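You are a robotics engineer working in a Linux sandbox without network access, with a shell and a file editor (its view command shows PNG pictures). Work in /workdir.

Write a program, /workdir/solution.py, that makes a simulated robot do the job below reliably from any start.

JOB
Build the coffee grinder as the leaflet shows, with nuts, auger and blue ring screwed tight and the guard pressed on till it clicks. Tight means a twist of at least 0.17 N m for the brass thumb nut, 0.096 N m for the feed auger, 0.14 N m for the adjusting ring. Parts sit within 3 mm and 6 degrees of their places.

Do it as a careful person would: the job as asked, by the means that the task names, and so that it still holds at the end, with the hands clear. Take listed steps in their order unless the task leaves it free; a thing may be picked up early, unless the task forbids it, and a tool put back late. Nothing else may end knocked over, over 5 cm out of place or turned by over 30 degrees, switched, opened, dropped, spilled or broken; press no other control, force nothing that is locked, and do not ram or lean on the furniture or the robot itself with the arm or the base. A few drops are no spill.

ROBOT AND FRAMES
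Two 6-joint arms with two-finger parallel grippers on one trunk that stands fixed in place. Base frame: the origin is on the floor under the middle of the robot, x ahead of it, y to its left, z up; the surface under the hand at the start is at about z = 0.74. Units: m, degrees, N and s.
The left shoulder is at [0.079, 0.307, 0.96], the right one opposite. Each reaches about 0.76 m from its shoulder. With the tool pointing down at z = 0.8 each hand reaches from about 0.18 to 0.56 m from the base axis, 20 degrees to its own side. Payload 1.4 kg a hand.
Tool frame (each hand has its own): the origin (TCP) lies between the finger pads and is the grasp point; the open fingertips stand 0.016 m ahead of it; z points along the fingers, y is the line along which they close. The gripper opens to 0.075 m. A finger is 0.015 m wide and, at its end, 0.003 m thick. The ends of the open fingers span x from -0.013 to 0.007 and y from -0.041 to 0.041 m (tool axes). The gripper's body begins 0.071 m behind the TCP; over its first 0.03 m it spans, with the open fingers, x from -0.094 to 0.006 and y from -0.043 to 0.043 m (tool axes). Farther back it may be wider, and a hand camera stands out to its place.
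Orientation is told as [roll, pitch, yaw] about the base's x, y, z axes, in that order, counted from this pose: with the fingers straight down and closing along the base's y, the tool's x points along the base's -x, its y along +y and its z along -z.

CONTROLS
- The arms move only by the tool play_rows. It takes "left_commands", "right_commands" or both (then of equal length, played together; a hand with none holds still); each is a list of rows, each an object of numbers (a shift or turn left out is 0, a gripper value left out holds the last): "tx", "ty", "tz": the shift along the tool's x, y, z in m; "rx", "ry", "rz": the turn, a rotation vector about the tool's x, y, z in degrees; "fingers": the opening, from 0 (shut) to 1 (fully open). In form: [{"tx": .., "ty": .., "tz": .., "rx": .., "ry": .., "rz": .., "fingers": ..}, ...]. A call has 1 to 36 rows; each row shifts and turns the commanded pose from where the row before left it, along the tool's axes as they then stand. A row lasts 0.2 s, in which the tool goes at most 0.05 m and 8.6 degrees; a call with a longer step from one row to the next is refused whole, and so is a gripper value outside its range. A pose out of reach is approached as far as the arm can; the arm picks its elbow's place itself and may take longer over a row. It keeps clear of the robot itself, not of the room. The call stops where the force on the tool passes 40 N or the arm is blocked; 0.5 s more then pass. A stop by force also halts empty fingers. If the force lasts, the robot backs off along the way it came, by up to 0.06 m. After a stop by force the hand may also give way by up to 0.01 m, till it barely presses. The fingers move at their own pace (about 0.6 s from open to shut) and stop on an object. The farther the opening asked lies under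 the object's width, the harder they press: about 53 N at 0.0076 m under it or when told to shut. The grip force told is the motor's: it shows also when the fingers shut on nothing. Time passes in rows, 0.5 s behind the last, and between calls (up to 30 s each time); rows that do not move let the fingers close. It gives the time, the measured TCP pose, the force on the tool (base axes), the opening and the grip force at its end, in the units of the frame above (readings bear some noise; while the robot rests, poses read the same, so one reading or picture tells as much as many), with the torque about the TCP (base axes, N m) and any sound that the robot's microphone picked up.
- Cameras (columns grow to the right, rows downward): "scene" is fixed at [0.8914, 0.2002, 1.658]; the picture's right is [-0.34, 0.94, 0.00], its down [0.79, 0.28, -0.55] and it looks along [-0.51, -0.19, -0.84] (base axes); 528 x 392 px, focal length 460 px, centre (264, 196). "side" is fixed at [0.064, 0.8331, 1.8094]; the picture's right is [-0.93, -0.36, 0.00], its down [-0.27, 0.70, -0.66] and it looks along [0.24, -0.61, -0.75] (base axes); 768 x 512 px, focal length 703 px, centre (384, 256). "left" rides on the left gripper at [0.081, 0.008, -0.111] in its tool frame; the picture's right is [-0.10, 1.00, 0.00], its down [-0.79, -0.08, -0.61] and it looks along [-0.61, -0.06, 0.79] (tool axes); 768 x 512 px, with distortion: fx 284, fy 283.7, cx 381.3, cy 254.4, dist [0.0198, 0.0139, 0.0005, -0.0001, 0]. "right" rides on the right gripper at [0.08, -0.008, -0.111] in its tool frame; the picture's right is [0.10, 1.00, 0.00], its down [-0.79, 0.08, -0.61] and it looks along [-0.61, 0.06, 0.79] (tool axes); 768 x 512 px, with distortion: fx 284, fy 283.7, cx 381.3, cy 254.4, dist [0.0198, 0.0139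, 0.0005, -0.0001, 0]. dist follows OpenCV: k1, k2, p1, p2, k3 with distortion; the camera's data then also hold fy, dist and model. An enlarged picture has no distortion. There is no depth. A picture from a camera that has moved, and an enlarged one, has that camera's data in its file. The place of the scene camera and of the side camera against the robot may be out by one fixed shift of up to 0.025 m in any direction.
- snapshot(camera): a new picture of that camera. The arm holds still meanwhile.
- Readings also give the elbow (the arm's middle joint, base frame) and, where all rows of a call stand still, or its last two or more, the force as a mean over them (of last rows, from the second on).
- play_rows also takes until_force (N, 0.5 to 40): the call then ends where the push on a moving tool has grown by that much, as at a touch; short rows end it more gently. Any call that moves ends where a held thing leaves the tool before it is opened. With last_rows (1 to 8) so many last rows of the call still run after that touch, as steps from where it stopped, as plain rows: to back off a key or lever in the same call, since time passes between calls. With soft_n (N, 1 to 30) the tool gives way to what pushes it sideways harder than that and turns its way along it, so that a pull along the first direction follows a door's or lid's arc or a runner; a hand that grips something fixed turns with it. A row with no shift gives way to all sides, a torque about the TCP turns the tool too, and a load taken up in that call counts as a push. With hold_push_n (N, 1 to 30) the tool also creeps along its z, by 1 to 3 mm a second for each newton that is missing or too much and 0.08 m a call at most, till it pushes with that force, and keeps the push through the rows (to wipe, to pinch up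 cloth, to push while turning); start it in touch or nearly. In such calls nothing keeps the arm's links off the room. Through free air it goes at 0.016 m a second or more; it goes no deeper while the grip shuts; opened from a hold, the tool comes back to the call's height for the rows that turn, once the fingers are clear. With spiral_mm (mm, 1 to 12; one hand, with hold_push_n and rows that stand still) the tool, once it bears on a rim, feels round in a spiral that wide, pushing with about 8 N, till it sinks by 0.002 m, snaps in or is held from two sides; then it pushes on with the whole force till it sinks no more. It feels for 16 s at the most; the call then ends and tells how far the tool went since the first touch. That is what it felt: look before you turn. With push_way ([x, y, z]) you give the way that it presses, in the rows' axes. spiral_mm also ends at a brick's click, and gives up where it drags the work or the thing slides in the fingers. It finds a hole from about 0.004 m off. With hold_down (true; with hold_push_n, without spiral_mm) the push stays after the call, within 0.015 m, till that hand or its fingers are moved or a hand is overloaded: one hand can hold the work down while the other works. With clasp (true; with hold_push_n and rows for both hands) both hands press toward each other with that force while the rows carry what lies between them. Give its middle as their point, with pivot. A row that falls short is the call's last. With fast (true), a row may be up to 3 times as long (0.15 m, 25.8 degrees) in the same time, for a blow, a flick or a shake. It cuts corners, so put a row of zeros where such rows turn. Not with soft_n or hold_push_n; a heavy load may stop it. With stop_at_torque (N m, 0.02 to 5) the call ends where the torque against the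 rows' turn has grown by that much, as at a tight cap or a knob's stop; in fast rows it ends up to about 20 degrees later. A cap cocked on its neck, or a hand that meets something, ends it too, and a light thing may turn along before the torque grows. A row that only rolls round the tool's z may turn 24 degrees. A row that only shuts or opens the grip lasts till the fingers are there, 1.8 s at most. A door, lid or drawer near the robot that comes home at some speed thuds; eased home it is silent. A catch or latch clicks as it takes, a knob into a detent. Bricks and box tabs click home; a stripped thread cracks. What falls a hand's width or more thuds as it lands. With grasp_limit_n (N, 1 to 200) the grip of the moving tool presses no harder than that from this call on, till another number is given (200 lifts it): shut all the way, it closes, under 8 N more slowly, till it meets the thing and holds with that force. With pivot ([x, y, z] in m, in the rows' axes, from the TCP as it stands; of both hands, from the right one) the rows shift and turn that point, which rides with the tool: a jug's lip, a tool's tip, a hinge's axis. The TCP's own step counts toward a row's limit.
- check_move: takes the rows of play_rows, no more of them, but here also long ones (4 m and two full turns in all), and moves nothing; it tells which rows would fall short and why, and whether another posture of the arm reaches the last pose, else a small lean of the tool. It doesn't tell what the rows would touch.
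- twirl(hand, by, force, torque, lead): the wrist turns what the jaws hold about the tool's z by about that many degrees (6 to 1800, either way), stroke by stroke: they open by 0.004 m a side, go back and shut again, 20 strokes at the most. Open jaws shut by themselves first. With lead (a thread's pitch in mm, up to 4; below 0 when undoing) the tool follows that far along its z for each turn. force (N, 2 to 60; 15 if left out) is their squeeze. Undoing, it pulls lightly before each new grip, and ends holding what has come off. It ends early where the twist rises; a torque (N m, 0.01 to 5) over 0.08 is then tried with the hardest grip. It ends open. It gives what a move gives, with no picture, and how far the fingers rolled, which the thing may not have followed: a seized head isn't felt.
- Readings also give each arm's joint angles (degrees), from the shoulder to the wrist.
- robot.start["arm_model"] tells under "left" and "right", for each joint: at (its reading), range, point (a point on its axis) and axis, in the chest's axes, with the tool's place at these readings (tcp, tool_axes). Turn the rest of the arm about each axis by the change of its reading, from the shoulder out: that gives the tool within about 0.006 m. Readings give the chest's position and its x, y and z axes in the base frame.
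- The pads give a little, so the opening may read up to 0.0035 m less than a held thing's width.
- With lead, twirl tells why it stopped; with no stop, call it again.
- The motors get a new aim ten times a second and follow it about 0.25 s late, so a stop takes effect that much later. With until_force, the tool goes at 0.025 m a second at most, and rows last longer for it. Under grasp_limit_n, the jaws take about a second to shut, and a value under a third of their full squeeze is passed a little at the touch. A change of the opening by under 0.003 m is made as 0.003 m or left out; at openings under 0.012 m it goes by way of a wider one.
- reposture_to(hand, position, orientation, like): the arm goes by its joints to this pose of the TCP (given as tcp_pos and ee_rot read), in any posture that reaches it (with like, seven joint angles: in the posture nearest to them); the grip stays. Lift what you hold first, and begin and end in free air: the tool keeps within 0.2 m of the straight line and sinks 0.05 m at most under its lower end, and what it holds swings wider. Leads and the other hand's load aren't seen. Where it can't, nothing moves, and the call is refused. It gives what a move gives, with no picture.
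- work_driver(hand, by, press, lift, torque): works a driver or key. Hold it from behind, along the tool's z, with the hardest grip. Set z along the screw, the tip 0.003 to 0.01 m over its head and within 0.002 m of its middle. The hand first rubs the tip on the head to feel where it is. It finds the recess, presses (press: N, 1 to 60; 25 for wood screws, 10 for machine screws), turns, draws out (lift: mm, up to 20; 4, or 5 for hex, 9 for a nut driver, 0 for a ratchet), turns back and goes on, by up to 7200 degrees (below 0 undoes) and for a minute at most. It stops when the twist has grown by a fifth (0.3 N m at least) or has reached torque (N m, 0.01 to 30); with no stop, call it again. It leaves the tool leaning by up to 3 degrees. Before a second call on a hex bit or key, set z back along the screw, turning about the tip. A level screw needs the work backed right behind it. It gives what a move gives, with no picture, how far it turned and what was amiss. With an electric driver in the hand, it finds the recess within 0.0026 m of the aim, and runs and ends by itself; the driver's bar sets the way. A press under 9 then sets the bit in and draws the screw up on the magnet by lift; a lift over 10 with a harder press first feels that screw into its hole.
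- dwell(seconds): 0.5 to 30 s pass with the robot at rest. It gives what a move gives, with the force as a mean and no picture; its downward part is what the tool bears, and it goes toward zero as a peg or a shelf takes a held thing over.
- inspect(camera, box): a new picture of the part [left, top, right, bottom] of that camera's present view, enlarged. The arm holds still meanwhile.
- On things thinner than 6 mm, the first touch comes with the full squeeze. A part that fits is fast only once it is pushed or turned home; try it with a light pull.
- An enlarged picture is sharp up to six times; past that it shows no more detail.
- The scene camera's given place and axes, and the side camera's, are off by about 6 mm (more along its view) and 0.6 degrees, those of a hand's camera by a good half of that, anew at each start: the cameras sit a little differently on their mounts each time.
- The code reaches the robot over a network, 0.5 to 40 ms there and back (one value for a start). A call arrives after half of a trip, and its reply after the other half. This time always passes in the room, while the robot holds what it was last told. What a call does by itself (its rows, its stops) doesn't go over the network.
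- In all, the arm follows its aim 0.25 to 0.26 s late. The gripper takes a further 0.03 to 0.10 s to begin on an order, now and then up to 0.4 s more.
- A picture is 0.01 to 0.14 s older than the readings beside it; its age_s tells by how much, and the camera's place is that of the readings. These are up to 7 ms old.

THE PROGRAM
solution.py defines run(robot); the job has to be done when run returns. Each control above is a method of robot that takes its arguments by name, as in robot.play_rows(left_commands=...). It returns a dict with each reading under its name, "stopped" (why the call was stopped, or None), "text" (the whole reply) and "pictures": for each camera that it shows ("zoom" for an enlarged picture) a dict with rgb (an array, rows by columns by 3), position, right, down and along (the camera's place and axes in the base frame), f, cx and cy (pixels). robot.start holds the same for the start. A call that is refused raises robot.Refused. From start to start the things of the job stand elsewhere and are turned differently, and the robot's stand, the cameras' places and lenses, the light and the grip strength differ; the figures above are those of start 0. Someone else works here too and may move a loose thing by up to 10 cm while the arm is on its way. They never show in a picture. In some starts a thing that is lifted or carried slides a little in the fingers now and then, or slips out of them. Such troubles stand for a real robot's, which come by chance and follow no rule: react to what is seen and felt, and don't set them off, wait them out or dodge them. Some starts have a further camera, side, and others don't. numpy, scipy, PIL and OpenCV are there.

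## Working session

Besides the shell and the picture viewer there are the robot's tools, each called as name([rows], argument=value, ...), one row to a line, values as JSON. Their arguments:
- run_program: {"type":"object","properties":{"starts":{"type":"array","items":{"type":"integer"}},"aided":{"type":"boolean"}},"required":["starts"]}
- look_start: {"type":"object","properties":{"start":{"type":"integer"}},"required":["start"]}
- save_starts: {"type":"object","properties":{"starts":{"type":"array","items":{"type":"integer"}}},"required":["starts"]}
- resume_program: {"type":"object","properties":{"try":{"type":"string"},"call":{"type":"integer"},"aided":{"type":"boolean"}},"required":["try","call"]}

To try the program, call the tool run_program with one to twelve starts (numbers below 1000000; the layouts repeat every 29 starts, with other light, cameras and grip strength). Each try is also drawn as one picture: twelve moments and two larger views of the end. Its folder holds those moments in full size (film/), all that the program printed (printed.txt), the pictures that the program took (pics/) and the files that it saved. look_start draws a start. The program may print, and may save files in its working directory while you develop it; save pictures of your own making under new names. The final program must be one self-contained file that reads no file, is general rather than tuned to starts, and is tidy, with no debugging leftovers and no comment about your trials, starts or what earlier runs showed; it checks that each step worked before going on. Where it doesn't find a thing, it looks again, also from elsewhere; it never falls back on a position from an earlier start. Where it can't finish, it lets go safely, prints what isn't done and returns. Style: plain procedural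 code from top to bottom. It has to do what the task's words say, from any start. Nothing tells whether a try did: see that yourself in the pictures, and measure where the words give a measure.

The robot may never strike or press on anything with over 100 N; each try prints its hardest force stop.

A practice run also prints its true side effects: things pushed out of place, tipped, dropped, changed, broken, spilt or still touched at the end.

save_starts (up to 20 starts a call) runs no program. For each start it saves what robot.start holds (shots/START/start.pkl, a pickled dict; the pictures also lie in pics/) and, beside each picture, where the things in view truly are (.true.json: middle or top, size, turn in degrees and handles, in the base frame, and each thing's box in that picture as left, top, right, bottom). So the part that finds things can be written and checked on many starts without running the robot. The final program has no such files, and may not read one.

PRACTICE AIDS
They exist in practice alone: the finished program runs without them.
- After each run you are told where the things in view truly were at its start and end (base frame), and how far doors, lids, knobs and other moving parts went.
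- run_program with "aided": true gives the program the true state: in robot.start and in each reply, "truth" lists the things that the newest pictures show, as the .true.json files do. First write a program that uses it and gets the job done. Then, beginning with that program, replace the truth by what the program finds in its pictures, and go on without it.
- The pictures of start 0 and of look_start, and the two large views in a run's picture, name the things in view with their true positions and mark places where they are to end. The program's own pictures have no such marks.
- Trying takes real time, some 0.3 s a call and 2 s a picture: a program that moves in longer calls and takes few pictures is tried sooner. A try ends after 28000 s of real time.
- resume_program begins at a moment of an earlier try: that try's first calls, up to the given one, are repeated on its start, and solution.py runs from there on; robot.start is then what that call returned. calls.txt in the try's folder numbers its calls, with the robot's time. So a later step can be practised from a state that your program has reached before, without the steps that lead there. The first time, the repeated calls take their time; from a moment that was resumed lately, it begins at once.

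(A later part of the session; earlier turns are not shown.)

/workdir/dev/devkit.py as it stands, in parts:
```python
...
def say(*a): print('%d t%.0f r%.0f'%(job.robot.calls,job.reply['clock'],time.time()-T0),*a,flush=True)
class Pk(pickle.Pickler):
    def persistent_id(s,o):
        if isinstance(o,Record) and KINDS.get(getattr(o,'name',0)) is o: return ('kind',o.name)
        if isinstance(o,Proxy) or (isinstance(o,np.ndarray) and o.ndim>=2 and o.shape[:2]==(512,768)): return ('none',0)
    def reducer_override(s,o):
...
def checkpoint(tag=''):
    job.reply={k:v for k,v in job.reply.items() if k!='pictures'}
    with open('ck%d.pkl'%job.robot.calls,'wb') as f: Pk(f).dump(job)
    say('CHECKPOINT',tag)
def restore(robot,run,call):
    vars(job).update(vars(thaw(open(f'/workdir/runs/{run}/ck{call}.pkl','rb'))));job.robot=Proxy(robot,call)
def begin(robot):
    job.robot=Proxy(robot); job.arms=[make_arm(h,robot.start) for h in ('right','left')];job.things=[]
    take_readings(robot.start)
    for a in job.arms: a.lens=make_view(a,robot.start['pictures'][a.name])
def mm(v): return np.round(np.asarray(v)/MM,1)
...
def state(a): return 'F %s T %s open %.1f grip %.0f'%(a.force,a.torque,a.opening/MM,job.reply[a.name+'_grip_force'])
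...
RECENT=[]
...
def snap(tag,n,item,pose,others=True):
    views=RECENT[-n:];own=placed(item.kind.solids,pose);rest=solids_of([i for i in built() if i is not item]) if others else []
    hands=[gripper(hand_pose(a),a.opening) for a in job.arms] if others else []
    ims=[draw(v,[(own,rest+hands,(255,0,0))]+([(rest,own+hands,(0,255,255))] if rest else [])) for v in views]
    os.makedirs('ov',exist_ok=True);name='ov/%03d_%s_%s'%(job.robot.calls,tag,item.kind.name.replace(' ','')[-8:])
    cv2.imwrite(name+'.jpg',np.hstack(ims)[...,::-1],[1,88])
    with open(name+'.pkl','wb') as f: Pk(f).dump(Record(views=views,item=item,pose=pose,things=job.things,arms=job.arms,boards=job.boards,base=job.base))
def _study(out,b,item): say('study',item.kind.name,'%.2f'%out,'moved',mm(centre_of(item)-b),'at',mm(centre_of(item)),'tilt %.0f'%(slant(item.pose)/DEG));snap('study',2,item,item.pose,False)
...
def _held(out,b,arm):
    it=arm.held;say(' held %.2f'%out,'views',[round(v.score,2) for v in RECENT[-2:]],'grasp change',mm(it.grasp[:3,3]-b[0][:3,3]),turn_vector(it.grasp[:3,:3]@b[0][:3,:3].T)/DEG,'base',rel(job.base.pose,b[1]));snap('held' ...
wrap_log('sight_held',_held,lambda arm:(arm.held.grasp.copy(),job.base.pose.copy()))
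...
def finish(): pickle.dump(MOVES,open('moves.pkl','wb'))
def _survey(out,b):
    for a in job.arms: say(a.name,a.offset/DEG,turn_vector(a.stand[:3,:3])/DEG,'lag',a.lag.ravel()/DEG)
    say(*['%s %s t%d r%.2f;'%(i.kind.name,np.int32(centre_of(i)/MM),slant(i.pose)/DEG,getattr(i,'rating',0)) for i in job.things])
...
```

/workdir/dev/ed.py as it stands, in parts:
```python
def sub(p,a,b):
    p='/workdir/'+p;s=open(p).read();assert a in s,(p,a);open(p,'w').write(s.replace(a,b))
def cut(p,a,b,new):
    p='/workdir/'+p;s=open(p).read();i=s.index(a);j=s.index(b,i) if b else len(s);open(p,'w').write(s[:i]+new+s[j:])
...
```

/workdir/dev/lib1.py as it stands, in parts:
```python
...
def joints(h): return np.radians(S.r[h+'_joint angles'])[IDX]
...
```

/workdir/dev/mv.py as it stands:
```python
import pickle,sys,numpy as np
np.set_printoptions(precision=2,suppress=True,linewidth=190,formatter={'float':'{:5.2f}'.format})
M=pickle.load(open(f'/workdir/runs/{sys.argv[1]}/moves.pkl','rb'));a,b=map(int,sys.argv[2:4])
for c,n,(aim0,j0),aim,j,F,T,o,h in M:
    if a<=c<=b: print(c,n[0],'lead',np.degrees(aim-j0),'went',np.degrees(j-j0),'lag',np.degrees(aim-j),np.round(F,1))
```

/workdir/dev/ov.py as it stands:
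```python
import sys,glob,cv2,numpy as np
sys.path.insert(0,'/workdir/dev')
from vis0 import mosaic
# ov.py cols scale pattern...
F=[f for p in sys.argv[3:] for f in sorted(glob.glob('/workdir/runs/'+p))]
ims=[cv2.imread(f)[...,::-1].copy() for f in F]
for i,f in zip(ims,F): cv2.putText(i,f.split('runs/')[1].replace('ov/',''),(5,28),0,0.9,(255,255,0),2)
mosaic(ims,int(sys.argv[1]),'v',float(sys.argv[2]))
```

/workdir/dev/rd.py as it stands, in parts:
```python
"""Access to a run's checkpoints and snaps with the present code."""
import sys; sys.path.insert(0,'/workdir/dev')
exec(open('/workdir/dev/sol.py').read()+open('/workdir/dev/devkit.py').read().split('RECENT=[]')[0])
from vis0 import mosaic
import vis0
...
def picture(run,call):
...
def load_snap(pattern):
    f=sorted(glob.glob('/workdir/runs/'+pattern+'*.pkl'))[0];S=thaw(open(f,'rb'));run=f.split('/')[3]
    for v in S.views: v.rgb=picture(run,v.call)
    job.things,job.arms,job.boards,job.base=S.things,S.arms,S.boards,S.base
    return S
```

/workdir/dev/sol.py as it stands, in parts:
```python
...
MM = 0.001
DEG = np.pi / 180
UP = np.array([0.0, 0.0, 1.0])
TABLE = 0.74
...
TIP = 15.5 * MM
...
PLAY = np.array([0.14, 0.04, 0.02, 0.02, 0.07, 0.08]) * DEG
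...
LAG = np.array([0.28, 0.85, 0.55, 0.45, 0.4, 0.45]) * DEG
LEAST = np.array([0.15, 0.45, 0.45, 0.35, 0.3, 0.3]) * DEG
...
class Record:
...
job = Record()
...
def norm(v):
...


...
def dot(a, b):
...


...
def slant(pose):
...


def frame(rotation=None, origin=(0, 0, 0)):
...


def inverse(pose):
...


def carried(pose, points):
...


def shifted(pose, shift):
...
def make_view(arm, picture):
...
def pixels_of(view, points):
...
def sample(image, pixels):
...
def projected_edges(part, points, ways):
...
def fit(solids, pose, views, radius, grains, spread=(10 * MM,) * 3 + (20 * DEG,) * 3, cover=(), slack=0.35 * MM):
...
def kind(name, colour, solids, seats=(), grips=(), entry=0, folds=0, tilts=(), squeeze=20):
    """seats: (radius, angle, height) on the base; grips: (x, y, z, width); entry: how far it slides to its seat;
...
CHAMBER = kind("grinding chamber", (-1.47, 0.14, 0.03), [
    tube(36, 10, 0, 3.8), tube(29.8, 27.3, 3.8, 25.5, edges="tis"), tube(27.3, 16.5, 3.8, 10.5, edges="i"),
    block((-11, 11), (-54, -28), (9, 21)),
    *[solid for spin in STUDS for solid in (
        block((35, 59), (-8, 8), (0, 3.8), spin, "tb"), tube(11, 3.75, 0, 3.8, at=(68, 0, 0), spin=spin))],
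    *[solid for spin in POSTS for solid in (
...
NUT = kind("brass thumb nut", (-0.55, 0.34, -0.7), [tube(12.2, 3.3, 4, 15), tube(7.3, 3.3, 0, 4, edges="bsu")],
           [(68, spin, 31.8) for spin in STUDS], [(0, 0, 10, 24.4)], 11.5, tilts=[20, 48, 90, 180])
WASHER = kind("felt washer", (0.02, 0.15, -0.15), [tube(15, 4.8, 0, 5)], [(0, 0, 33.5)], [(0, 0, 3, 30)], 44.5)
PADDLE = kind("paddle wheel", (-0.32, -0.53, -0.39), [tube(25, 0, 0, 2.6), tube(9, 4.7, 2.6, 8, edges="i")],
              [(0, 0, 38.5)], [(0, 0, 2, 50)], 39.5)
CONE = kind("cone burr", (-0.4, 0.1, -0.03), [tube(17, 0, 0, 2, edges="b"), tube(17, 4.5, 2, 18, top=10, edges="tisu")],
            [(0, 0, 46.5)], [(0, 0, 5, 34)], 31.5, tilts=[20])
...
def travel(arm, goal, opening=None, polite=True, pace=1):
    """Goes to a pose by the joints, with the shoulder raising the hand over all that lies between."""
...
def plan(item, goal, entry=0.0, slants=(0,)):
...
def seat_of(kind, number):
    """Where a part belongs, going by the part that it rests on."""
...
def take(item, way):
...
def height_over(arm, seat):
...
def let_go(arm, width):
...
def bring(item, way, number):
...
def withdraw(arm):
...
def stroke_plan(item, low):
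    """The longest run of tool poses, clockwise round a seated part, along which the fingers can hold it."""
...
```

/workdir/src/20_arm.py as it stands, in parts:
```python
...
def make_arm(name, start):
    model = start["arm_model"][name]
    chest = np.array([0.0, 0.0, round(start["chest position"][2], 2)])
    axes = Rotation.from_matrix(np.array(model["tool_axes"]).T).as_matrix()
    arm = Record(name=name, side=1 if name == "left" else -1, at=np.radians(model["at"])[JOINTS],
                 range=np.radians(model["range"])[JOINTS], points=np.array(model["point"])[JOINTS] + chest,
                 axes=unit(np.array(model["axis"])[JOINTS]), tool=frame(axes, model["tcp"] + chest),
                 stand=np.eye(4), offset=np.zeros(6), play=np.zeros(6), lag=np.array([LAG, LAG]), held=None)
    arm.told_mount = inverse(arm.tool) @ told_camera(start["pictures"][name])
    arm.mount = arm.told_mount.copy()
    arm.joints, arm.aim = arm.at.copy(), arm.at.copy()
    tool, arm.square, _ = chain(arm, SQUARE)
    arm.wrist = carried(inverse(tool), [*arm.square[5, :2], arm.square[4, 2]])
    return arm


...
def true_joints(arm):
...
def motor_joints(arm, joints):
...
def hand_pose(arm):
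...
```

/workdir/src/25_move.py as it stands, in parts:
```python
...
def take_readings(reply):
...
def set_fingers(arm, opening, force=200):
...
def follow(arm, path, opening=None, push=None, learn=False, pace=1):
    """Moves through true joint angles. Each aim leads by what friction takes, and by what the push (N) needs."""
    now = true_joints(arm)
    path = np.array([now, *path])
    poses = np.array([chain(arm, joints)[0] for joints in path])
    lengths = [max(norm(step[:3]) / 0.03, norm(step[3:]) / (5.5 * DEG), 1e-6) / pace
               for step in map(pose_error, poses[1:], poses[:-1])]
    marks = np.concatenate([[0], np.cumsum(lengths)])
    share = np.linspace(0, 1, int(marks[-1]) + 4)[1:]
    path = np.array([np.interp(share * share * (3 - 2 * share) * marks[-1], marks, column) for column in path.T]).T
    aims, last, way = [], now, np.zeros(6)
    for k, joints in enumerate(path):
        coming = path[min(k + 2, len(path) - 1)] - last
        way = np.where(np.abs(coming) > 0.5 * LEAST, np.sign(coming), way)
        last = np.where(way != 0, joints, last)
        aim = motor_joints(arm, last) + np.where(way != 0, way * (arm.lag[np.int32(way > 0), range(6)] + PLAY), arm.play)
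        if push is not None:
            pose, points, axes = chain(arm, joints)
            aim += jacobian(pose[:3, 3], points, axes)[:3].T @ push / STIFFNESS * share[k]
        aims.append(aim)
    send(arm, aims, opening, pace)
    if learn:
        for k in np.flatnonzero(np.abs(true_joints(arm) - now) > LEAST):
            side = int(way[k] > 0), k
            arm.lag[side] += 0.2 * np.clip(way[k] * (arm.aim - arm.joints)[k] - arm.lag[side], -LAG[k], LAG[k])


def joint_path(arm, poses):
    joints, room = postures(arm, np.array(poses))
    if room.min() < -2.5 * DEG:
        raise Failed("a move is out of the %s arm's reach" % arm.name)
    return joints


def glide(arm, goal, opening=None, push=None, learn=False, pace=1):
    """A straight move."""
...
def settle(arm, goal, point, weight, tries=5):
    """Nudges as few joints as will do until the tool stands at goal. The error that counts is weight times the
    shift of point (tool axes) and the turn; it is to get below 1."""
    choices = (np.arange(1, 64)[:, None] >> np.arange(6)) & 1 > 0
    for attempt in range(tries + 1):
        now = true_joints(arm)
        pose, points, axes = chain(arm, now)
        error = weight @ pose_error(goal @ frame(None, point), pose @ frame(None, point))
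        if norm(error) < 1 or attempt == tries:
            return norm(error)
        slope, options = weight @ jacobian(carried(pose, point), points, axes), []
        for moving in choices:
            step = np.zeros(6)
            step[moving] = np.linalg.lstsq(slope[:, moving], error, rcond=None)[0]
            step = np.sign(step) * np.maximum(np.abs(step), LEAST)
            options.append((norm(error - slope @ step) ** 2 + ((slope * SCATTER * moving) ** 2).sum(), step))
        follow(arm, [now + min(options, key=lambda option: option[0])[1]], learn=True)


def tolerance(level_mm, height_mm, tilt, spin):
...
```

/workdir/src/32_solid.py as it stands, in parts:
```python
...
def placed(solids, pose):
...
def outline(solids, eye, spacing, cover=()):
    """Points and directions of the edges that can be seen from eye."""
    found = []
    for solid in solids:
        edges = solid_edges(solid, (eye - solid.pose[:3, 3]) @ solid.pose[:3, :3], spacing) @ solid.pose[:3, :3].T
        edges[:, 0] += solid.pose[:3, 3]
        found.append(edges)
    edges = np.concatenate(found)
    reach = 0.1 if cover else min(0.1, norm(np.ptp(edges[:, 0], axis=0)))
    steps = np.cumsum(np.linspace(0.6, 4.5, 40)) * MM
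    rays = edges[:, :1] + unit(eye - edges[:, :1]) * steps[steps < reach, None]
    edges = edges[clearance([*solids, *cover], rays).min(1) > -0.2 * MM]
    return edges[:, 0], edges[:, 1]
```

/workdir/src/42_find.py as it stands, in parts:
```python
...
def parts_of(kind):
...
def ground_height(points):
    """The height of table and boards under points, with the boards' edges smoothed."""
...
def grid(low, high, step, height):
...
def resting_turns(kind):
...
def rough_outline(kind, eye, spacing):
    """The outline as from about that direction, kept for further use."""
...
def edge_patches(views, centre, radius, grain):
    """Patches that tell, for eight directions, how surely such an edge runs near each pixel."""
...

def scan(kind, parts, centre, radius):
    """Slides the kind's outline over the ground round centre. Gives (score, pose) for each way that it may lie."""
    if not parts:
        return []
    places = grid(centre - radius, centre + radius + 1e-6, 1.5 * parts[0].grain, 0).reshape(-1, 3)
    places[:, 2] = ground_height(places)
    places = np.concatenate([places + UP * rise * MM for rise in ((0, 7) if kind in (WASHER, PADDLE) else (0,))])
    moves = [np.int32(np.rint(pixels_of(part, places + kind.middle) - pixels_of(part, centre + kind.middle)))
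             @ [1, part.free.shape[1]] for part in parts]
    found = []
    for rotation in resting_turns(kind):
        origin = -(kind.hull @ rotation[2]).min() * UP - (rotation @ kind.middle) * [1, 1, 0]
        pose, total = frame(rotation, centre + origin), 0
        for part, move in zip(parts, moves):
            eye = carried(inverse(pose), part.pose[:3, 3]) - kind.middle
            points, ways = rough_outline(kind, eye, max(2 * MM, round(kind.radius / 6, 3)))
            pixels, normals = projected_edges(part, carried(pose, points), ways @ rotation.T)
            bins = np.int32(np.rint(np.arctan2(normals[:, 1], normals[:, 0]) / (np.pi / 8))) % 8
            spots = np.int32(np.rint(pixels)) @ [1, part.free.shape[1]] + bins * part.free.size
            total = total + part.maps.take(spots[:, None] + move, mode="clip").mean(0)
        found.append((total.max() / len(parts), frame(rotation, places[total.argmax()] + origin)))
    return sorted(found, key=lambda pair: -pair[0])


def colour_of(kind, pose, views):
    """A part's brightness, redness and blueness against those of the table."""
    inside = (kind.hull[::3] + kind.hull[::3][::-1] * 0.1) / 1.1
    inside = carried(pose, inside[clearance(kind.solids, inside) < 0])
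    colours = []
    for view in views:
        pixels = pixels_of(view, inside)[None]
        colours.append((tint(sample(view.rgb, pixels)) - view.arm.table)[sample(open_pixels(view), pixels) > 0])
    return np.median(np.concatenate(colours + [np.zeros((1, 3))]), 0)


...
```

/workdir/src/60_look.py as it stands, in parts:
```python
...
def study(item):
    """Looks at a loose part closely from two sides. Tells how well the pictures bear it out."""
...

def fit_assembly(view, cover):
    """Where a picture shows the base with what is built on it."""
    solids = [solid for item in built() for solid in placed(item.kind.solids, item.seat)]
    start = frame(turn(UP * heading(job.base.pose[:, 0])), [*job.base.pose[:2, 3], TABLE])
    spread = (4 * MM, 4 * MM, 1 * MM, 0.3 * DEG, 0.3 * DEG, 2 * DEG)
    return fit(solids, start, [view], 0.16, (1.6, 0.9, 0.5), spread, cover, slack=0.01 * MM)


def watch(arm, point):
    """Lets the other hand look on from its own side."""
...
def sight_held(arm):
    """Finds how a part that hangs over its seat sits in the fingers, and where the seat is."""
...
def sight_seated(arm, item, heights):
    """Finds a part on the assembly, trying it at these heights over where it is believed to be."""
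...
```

View /workdir/runs/012_start26/film.png

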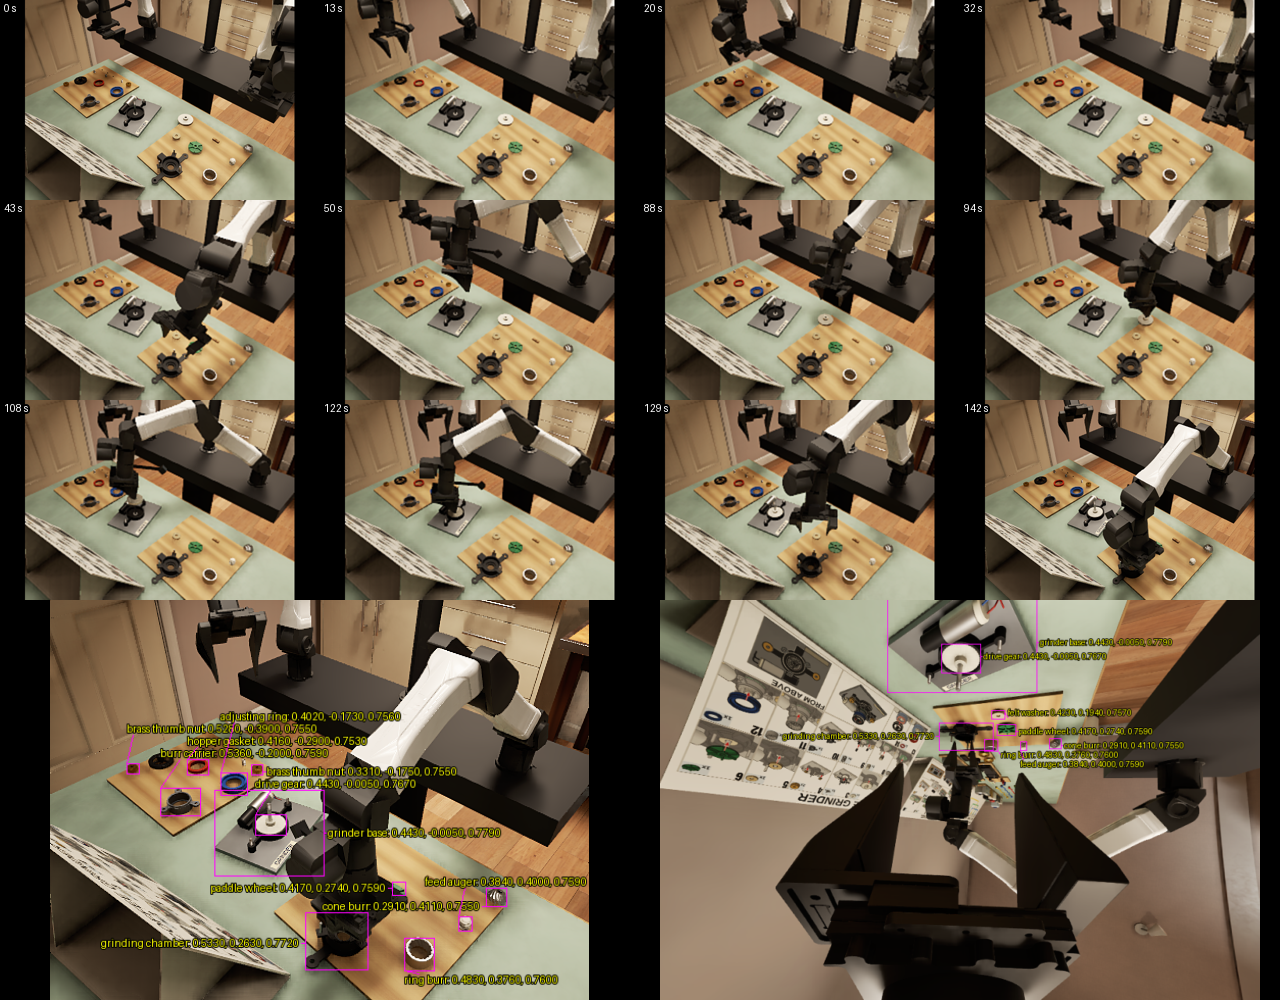

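```bash
cd /workdir/dev
python3 - <<'EOF'
from ed import *
sub('src/20_arm.py','lag=np.array([LAG, LAG]), held=None)','lag=LAG.copy(), bias=np.zeros(6), held=None)')
p='src/25_move.py'
cut(p,'''        aim = motor_joints(arm, last)''','''        if push is not None''','''        aim = motor_joints(arm, last) + arm.bias + np.where(way != 0, way * (arm.lag + PLAY), arm.play)
''')
cut(p,'''    if learn:''','def joint_path','''    if learn:
        went = true_joints(arm) - now
        way = np.where(way != 0, way, np.sign(went) * (np.abs(went) > 0.7 * LEAST))
        surprise = np.clip(arm.aim - arm.joints - arm.bias - way * arm.lag, -LAG, LAG) * np.abs(way)
        stuck = np.abs(went) < 0.3 * LEAST
        arm.bias = np.clip(arm.bias + np.where(stuck, 0.3 * way * LAG, 0.5 * surprise), -1.2 * LAG, 1.2 * LAG)
        arm.lag = np.clip(arm.lag + 0.08 * way * surprise, 0.6 * LAG, 1.5 * LAG)


''')
sub(p,'''            step[moving] = np.linalg.lstsq(slope[:, moving], error, rcond=None)[0]
''','''            some = slope[:, moving]
            step[moving] = np.linalg.solve(some.T @ some + np.eye(moving.sum()) / (4 * DEG) ** 2, some.T @ error)
''')
sub('src/32_solid.py','''    reach = 0.1 if cover else min(0.1, norm(np.ptp(edges[:, 0], axis=0)))
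    steps = np.cumsum(np.linspace(0.6, 4.5, 40)) * MM
''','''    reach = 0.2 if cover else min(0.1, norm(np.ptp(edges[:, 0], axis=0)))
    steps = np.cumsum(0.6 + 12 * np.linspace(0, 1, 44) ** 2) * MM
''')
p='src/42_find.py'
cut(p,'def scan(','def colour_of','''def agreement(part, points, ways, moves):
    """How well edges lie on those of a patch, for each of some shifts in pixels."""
    pixels, normals = projected_edges(part, points, ways)
    bins = np.int32(np.rint(np.arctan2(normals[:, 1], normals[:, 0]) / (np.pi / 8))) % 8
    strides = [1, part.free.shape[1]]
    spots = np.int32(np.rint(pixels)) @ strides + bins * part.free.size
    return part.maps.take(spots[:, None] + moves @ strides, mode="clip").mean(0)


def scan(kind, parts, centre, radius):
    """Slides the kind's outline over the ground round centre. Gives (score, pose) for each way that it may lie."""
    if not parts:
        return []
    places = grid(centre - radius, centre + radius + 1e-6, 1.5 * parts[0].grain, 0).reshape(-1, 3)
    places[:, 2] = ground_height(places)
    places = np.concatenate([places + UP * rise * MM for rise in ((0, 7) if kind in (WASHER, PADDLE, CONE) else (0,))])
    moves = [np.int32(np.rint(pixels_of(part, places + kind.middle) - pixels_of(part, centre + kind.middle)))
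             for part in parts]
    found = []
    for rotation in resting_turns(kind):
        origin = -(kind.hull @ rotation[2]).min() * UP - (rotation @ kind.middle) * [1, 1, 0]
        pose, total = frame(rotation, centre + origin), 0
        for part, move in zip(parts, moves):
            eye = carried(inverse(pose), part.pose[:3, 3]) - kind.middle
            points, ways = rough_outline(kind, eye, max(2 * MM, round(kind.radius / 6, 3)))
            total = total + agreement(part, carried(pose, points), ways @ rotation.T, move)
        found.append((total.max() / len(parts), frame(rotation, places[total.argmax()] + origin)))
    return sorted(found, key=lambda pair: -pair[0])


def slid(solids, pose, view, centre, radius, reach, cover=()):
    """The pose shifted across the line of sight to where a picture bears it out best."""
    grain = reach / 12
    for part in edge_patches([view], centre, radius + reach, grain):
        points, ways = outline(solids, carried(inverse(pose), view.pose[:3, 3]), 4 * grain, placed(cover, inverse(pose)))
        points, ways = carried(pose, points), ways @ pose[:3, :3].T
        seen = sample(part.free, pixels_of(part, points)[None])[0] > 0 if len(points) else []
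        if np.any(seen):
            moves = np.mgrid[-12:13, -12:13].reshape(2, -1).T
            move = moves[np.argmax(agreement(part, points[seen], ways[seen], moves) - 2e-4 * dot(moves, moves))]
            depth = (centre - view.pose[:3, 3]) @ view.pose[:3, 2]
            return shifted(pose, view.pose[:3, :2] @ move * depth / part.f)
    return pose


''')
p='src/60_look.py'
sub(p,'def fit_assembly(view, cover):','def fit_assembly(view, point, cover):')
sub(p,'''    return fit(solids, start, [view], 0.16, (1.6, 0.9, 0.5), spread, cover, slack=0.01 * MM)''','''    start = slid(solids, start, view, point, 0.12, 14 * MM, cover)
    sight = point - view.pose[:3, 3]
    start = shifted(start, sight * (TABLE - start[2, 3]) / sight[2] * (sight[2] < -0.6 * norm(sight)))
    return fit(solids, start, [view], 0.16, (1.2, 0.6), spread, cover, slack=0.01 * MM)''')
sub(p,'fit_assembly(view, cover)','fit_assembly(view, point, cover)')
p='dev/devkit.py'
sub(p,"if isinstance(o,Proxy) or (isinstance(o,np.ndarray) and o.ndim>=2 and o.shape[:2]==(512,768)): return ('none',0)","if isinstance(o,Proxy) or (isinstance(o,np.ndarray) and o.ndim>=2 and o.shape[:2]==(512,768)): return ('none',0)")
sub(p,"Record(views=views,item=item","Record(png=[cv2.imencode('.jpg',v.rgb,[1,97,cv2.IMWRITE_JPEG_SAMPLING_FACTOR,cv2.IMWRITE_JPEG_SAMPLING_FACTOR_444])[1] for v in views],views=views,item=item")
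sub(p,"[round(v.score,2) for v in RECENT[-2:]]","np.array([v.score for v in RECENT[-2:]])")
sub(p,"a.lag.ravel()/DEG","a.lag/DEG,a.bias/DEG")
sub(p,"    take_readings(robot.start)\n    for a in job.arms: a.lens=make_view(a,robot.start['pictures'][a.name])","    take_readings(robot.start)\n    for a in job.arms: a.lens=make_view(a,robot.start['pictures'][a.name]);a.aim=a.joints.copy()")
sub('dev/rd.py',"for v in S.views: v.rgb=picture(run,v.call)","for v,p in zip(S.views,S.png): v.rgb=cv2.imdecode(p,1)")
EOF
cat > x4.py <<'EOF'
def simple(kind,number=0,item=None):
    item=item or min([i for i in parts_of(kind) if i.seat is None],key=lambda i:slant(i.pose))
    study(item);way=plan(item,seat_of(kind,number),kind.entry);take(item,way);seat=bring(item,way,number)
    return item,way,seat
def strokes(item,seat,forces):
    plan_=stroke_plan(item,seat[:3,3]);arm=plan_.arm;say('strokes',arm.name,len(plan_.poses)*5,'lean',np.arcsin(-plan_.poses[0][2,0])/DEG)
    h=item.pose[2,3]-seat[2,3]
    travel(arm,shifted(plan_.poses[0],UP*(h+25*MM)),plan_.width+8*MM,pace=2);watch(arm,seat[:3,3])
    for force in forces:
        P=[shifted(p,UP*h) for p in plan_.poses]
        glide(arm,P[0],learn=True);settle(arm,P[0],UP*TIP,tolerance(1.5,1.2,3,5),2);set_fingers(arm,0,force)
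        Q=joint_path(arm,P)
        for part in np.array_split(Q,3):
            follow(arm,part,push=-UP*2);say('   turn',mm((hand_pose(arm)@frame(None,UP*9*MM))[:3,3]-seat[:3,3]),state(arm))
        follow(arm,[true_joints(arm)]);set_fingers(arm,plan_.width+8*MM)
        follow(arm,Q[::-1],pace=2.5)
        sight_seated(arm,item,[0,-1.5*MM]);h=item.pose[2,3]-seat[2,3]
def run(robot):
    restore(robot,'012_start28',117)
    for a in job.arms: a.lag=LAG.copy();a.bias=np.zeros(6)
    try:
        sight_seated(job.arms[1],parts_of(CHAMBER)[0],[0])
        item,way,seat=simple(NUT,0);arm=way.arm;say('height',mm(height_over(arm,seat)))
        sight_held(arm);say('height',mm(height_over(arm,seat)))
        let_go(arm,way.width);withdraw(arm);sight_seated(arm,item,[-3*MM,0,3*MM]);checkpoint('nut on')
        strokes(item,seat,[8]*5);checkpoint('turned')
    except Exception: traceback.print_exc(file=sys.stdout)
    finish()
EOF
cd ..; python3 dev/build.py devkit.py x4.py; python3 -c "import solution"
```

```text
(no output)
```

resume_program(try="012_start28", call=117)

```text
start 28: the program ran to its end; ended at 345 s after 98 calls; force stops 0; side effects: gr chamber is still touched; picture: runs/013_start28/film.png
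truly, at the start (base frame, m): grinder base middle [0.494, 0.11, 0.779], turned -99.0 degrees; drive gear middle [0.351, 0.269, 0.757], turned -30.0 degrees; grinding chamber middle [0.521, 0.34, 0.772], turned -90.0 degrees; felt washer middle [0.431, 0.28, 0.757], turned -90.0 degrees; paddle wheel middle [0.421, 0.36, 0.759], turned -90.0 degrees; cone burr middle [0.341, 0.39, 0.764], turned -90.0 degrees; short spring middle [0.475, -0.322, 0.747], turned -139.0 degrees; short spring middle [0.355, -0.135, 0.755], turned 15.0 degrees; short spring middle [0.371, -0.308, 0.755], turned 73.0 degrees; burr carrier middle [0.521, -0.062, 0.759], turned -168.0 degrees; ring burr middle [0.493, 0.474, 0.76], turned 13.0 degrees; hopper gasket middle [0.416, -0.19, 0.753], turned -90.0 degrees; brass thumb nut middle [0.298, -0.033, 0.751], turned 61.0 degrees; brass thumb nut middle [0.563, -0.303, 0.755], turned -81.0 degrees; feed auger middle [0.304, 0.533, 0.749], turned -171.0 degrees; adjusting ring middle [0.416, -0.049, 0.756], turned 26.0 degrees
truly, at the end (base frame, m): grinder base middle [0.494, 0.11, 0.779], turned -99.0 degrees; drive gear middle [0.494, 0.11, 0.767], turned -50.0 degrees; grinding chamber middle [0.488, 0.111, 0.793], turned -99.0 degrees; felt washer middle [0.431, 0.28, 0.757], turned -90.0 degrees; paddle wheel middle [0.421, 0.36, 0.759], turned -90.0 degrees; cone burr middle [0.341, 0.39, 0.764], turned -90.0 degrees; short spring middle [0.475, -0.322, 0.747], turned -139.0 degrees; short spring middle [0.355, -0.135, 0.755], turned 15.0 degrees; short spring middle [0.371, -0.308, 0.755], turned 73.0 degrees; burr carrier middle [0.521, -0.062, 0.759], turned -168.0 degrees; ring burr middle [0.493, 0.474, 0.76], turned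 13.0 degrees; hopper gasket middle [0.416, -0.19, 0.753], turned -90.0 degrees; brass thumb nut middle [0.298, -0.033, 0.751], turned 61.0 degrees; brass thumb nut middle [0.483, 0.043, 0.783], turned 42.0 degrees; feed auger middle [0.304, 0.533, 0.749], turned -171.0 degrees; adjusting ring middle [0.416, -0.049, 0.756], turned 26.0 degrees
7    turn [ 1.5 -3.8 13.9] F [ 0.8 -0.9  1.5] T [ 0.05 -0.04  0.04] open 24.2 grip 6
163 t246 r244    turn [ 1.6 -0.8 13.7] F [-0.6 -0.1  1.5] T [-0.06 -0.03  0.04] open 24.2 grip 6
168 t251 r254  seated brass thumb nut 0.28 [0.83 0.51] [2.5 2.5 0.9] tilt 3.9 spin 132.2
171 t256 r263   settle 2 moves from [-0.2  0.4  1.3] to 0.9 [-0.8  0.8  0.2] [ 1.28 -0.56  0.49]
172 t258 r266   shut F [ 2.3 -0.9 -0.6] T [0.02 0.05 0.05] open 23.5 grip 5
173 t261 r271    turn [ 1.9 -2.  14.3] F [-0.8  1.1  1.8] T [0.   0.   0.01] open 23.0 grip 5
174 t265 r280    turn [ 1.6 -3.7 14.3] F [ 2.7 -1.5  1.9] T [-0.03  0.03 -0.01] open 23.0 grip 5
175 t268 r290    turn [ 1.4 -0.8 13.8] F [-0.2 -1.4  0.1] T [-0.06  0.03  0.06] open 23.0 grip 5
180 t275 r300  seated brass thumb nut 0.35 [0.81 0.52] [2.6 3.6 0.7] tilt 5.7 spin 132.1
183 t279 r308   settle 2 moves from [-2.   0.4 -0.3] to 1.0 [-0.   0.8 -0.8] [-0.3   0.34  3.03]
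184 t281 r312   shut F [-0.3 -0.2  0.1] T [-0.03  0.01  0.01] open 24.5 grip 7
185 t285 r321    turn [ 1.8 -2.4 13.2] F [ 2.5 -0.9  1.8] T [0.03 0.03 0.02] open 24.5 grip 7
186 t288 r332    turn [ 1.3 -3.3 13.4] F [ 2.1 -0.9  2.3] T [0.01 0.05 0.05] open 24.5 grip 8
187 t292 r341    turn [ 2.5 -0.5 12.7] F [ 1.3 -2.1  2.3] T [-0.01  0.06  0.03] open 24.5 grip 6
192 t298 r354  seated brass thumb nut 0.38 [0.24 0.44] [2.5 4.6 0.8] tilt 5.8 spin 132.0
194 t302 r361   settle 1 moves from [-1.8 -0.2 -3.5] to 0.9 [-0.7  0.3 -0.9] [ 0.19  0.03 -0.17]
195 t303 r365   shut F [ 0.  -0.3  0.2] T [0.05 0.02 0.05] open 23.0 grip 7
196 t307 r373    turn [ 0.9 -2.1 12.5] F [-1.2  1.8  1.2] T [0.02 0.   0.04] open 22.9 grip 7
197 t311 r382    turn [ 1.5 -3.  12.6] F [ 4.5 -2.6  1.8] T [0.01 0.05 0.  ] open 22.9 grip 6
198 t314 r390    turn [ 2.7 -0.3 12.4] F [ 1.4 -2.2  1.4] T [0.04 0.08 0.04] open 23.0 grip 6
203 t320 r400  seated brass thumb nut 0.37 [0.15 0.33] [ 2.5  4.6 -0.5] tilt 4.6 spin 132.0
206 t326 r407   settle 2 moves from [-2.5  0.4  0.2] to 1.3 [-1.8  0.6  0.1] [0.29 0.44 1.27]
207 t327 r410   shut F [ 1.3 -0.9  0. ] T [ 0.   -0.02 -0.03] open 24.6 grip 8
208 t331 r416    turn [ 1.7 -1.7 10.5] F [-0.8  1.1  1.3] T [ 0.   -0.07 -0.01] open 24.6 grip 7
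209 t335 r421    turn [ 1.2 -3.5 10.3] F [ 0.3 -0.9  1.2] T [ 0.01 -0.02 -0.01] open 24.6 grip 7
210 t338 r427    turn [ 1.9 -1.2 10.7] F [ 1.4 -2.1  2. ] T [0.01 0.04 0.01] open 24.6 grip 7
215 t344 r436  seated brass thumb nut 0.33 [0.   0.33] [2.  3.8 0.1] tilt 4.7 spin 132.0
215 t344 r437 CHECKPOINT turned
```

```bash
cd /workdir; ls; ls src dev; wc -l src/* dev/*.py
```

```text
dev
pics
runs
shots
solution.py
src
start0
tool_layouts.py
dev:
ba.py
build.py
cache
devkit.py
ed.py
fitk.py
fitk2.py
fitk3.py
kin0.py
lib0.py
lib1.py
lm.pkl
logs.py
meas.py
mock.py
mv.py
ov.py
plot.py
rd.py
sfm.py
sol.py
src_old
starts.json
surveys.py
t_abs.py
t_abs2.py
t_b.py
t_b2.py
t_c.py
t_cal.py
t_d1.py
t_d2.py
t_d3.py
t_d4.py
t_e.py
t_f.py
t_f2.py
t_f3.py
t_f4.py
t_flex.py
t_gba.py
t_lay.py
t_lm.py
t_m.py
t_o.py
t_p.py
t_p2.py
t_q.py
t_sv.py
t_v.py
t_v2.py
tri.py
vis0.py
x1.py
x2.py
x3.py
x4.py

src:
00_head.py
10_geom.py
20_arm.py
25_move.py
30_cam.py
32_solid.py
34_fit.py
36_parts.py
40_calib.py
42_find.py
50_plan.py
60_look.py
70_work.py
    48 src/00_head.py
    92 src/10_geom.py
   105 src/20_arm.py
   109 src/25_move.py
    53 src/30_cam.py
   135 src/32_solid.py
   103 src/34_fit.py
    77 src/36_parts.py
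    97 src/40_calib.py
   308 src/42_find.py
   194 src/50_plan.py
   141 src/60_look.py
   141 src/70_work.py
    31 dev/ba.py
     6 dev/build.py
    98 dev/devkit.py
     5 dev/ed.py
    42 dev/fitk.py
     7 dev/fitk2.py
    46 dev/fitk3.py
    49 dev/kin0.py
    28 dev/lib0.py
    78 dev/lib1.py
    26 dev/logs.py
   103 dev/meas.py
    37 dev/mock.py
     5 dev/mv.py
     8 dev/ov.py
    16 dev/plot.py
    14 dev/rd.py
    50 dev/sfm.py
  1603 dev/sol.py
    25 dev/surveys.py
    21 dev/t_abs.py
    41 dev/t_abs2.py
    13 dev/t_b.py
    14 dev/t_b2.py
    32 dev/t_c.py
    17 dev/t_cal.py
    12 dev/t_d1.py
    31 dev/t_d2.py
    22 dev/t_d3.py
    19 dev/t_d4.py
    16 dev/t_e.py
    15 dev/t_f.py
    20 dev/t_f2.py
    24 dev/t_f3.py
    13 dev/t_f4.py
    60 dev/t_flex.py
    94 dev/t_gba.py
    10 dev/t_lay.py
    40 dev/t_lm.py
    35 dev/t_m.py
    19 dev/t_o.py
    19 dev/t_p.py
     4 dev/t_p2.py
    17 dev/t_q.py
    17 dev/t_sv.py
     6 dev/t_v.py
     6 dev/t_v2.py
    21 dev/tri.py
    34 dev/vis0.py
    55 dev/x1.py
    36 dev/x2.py
    19 dev/x3.py
    28 dev/x4.py
  4710 total
```

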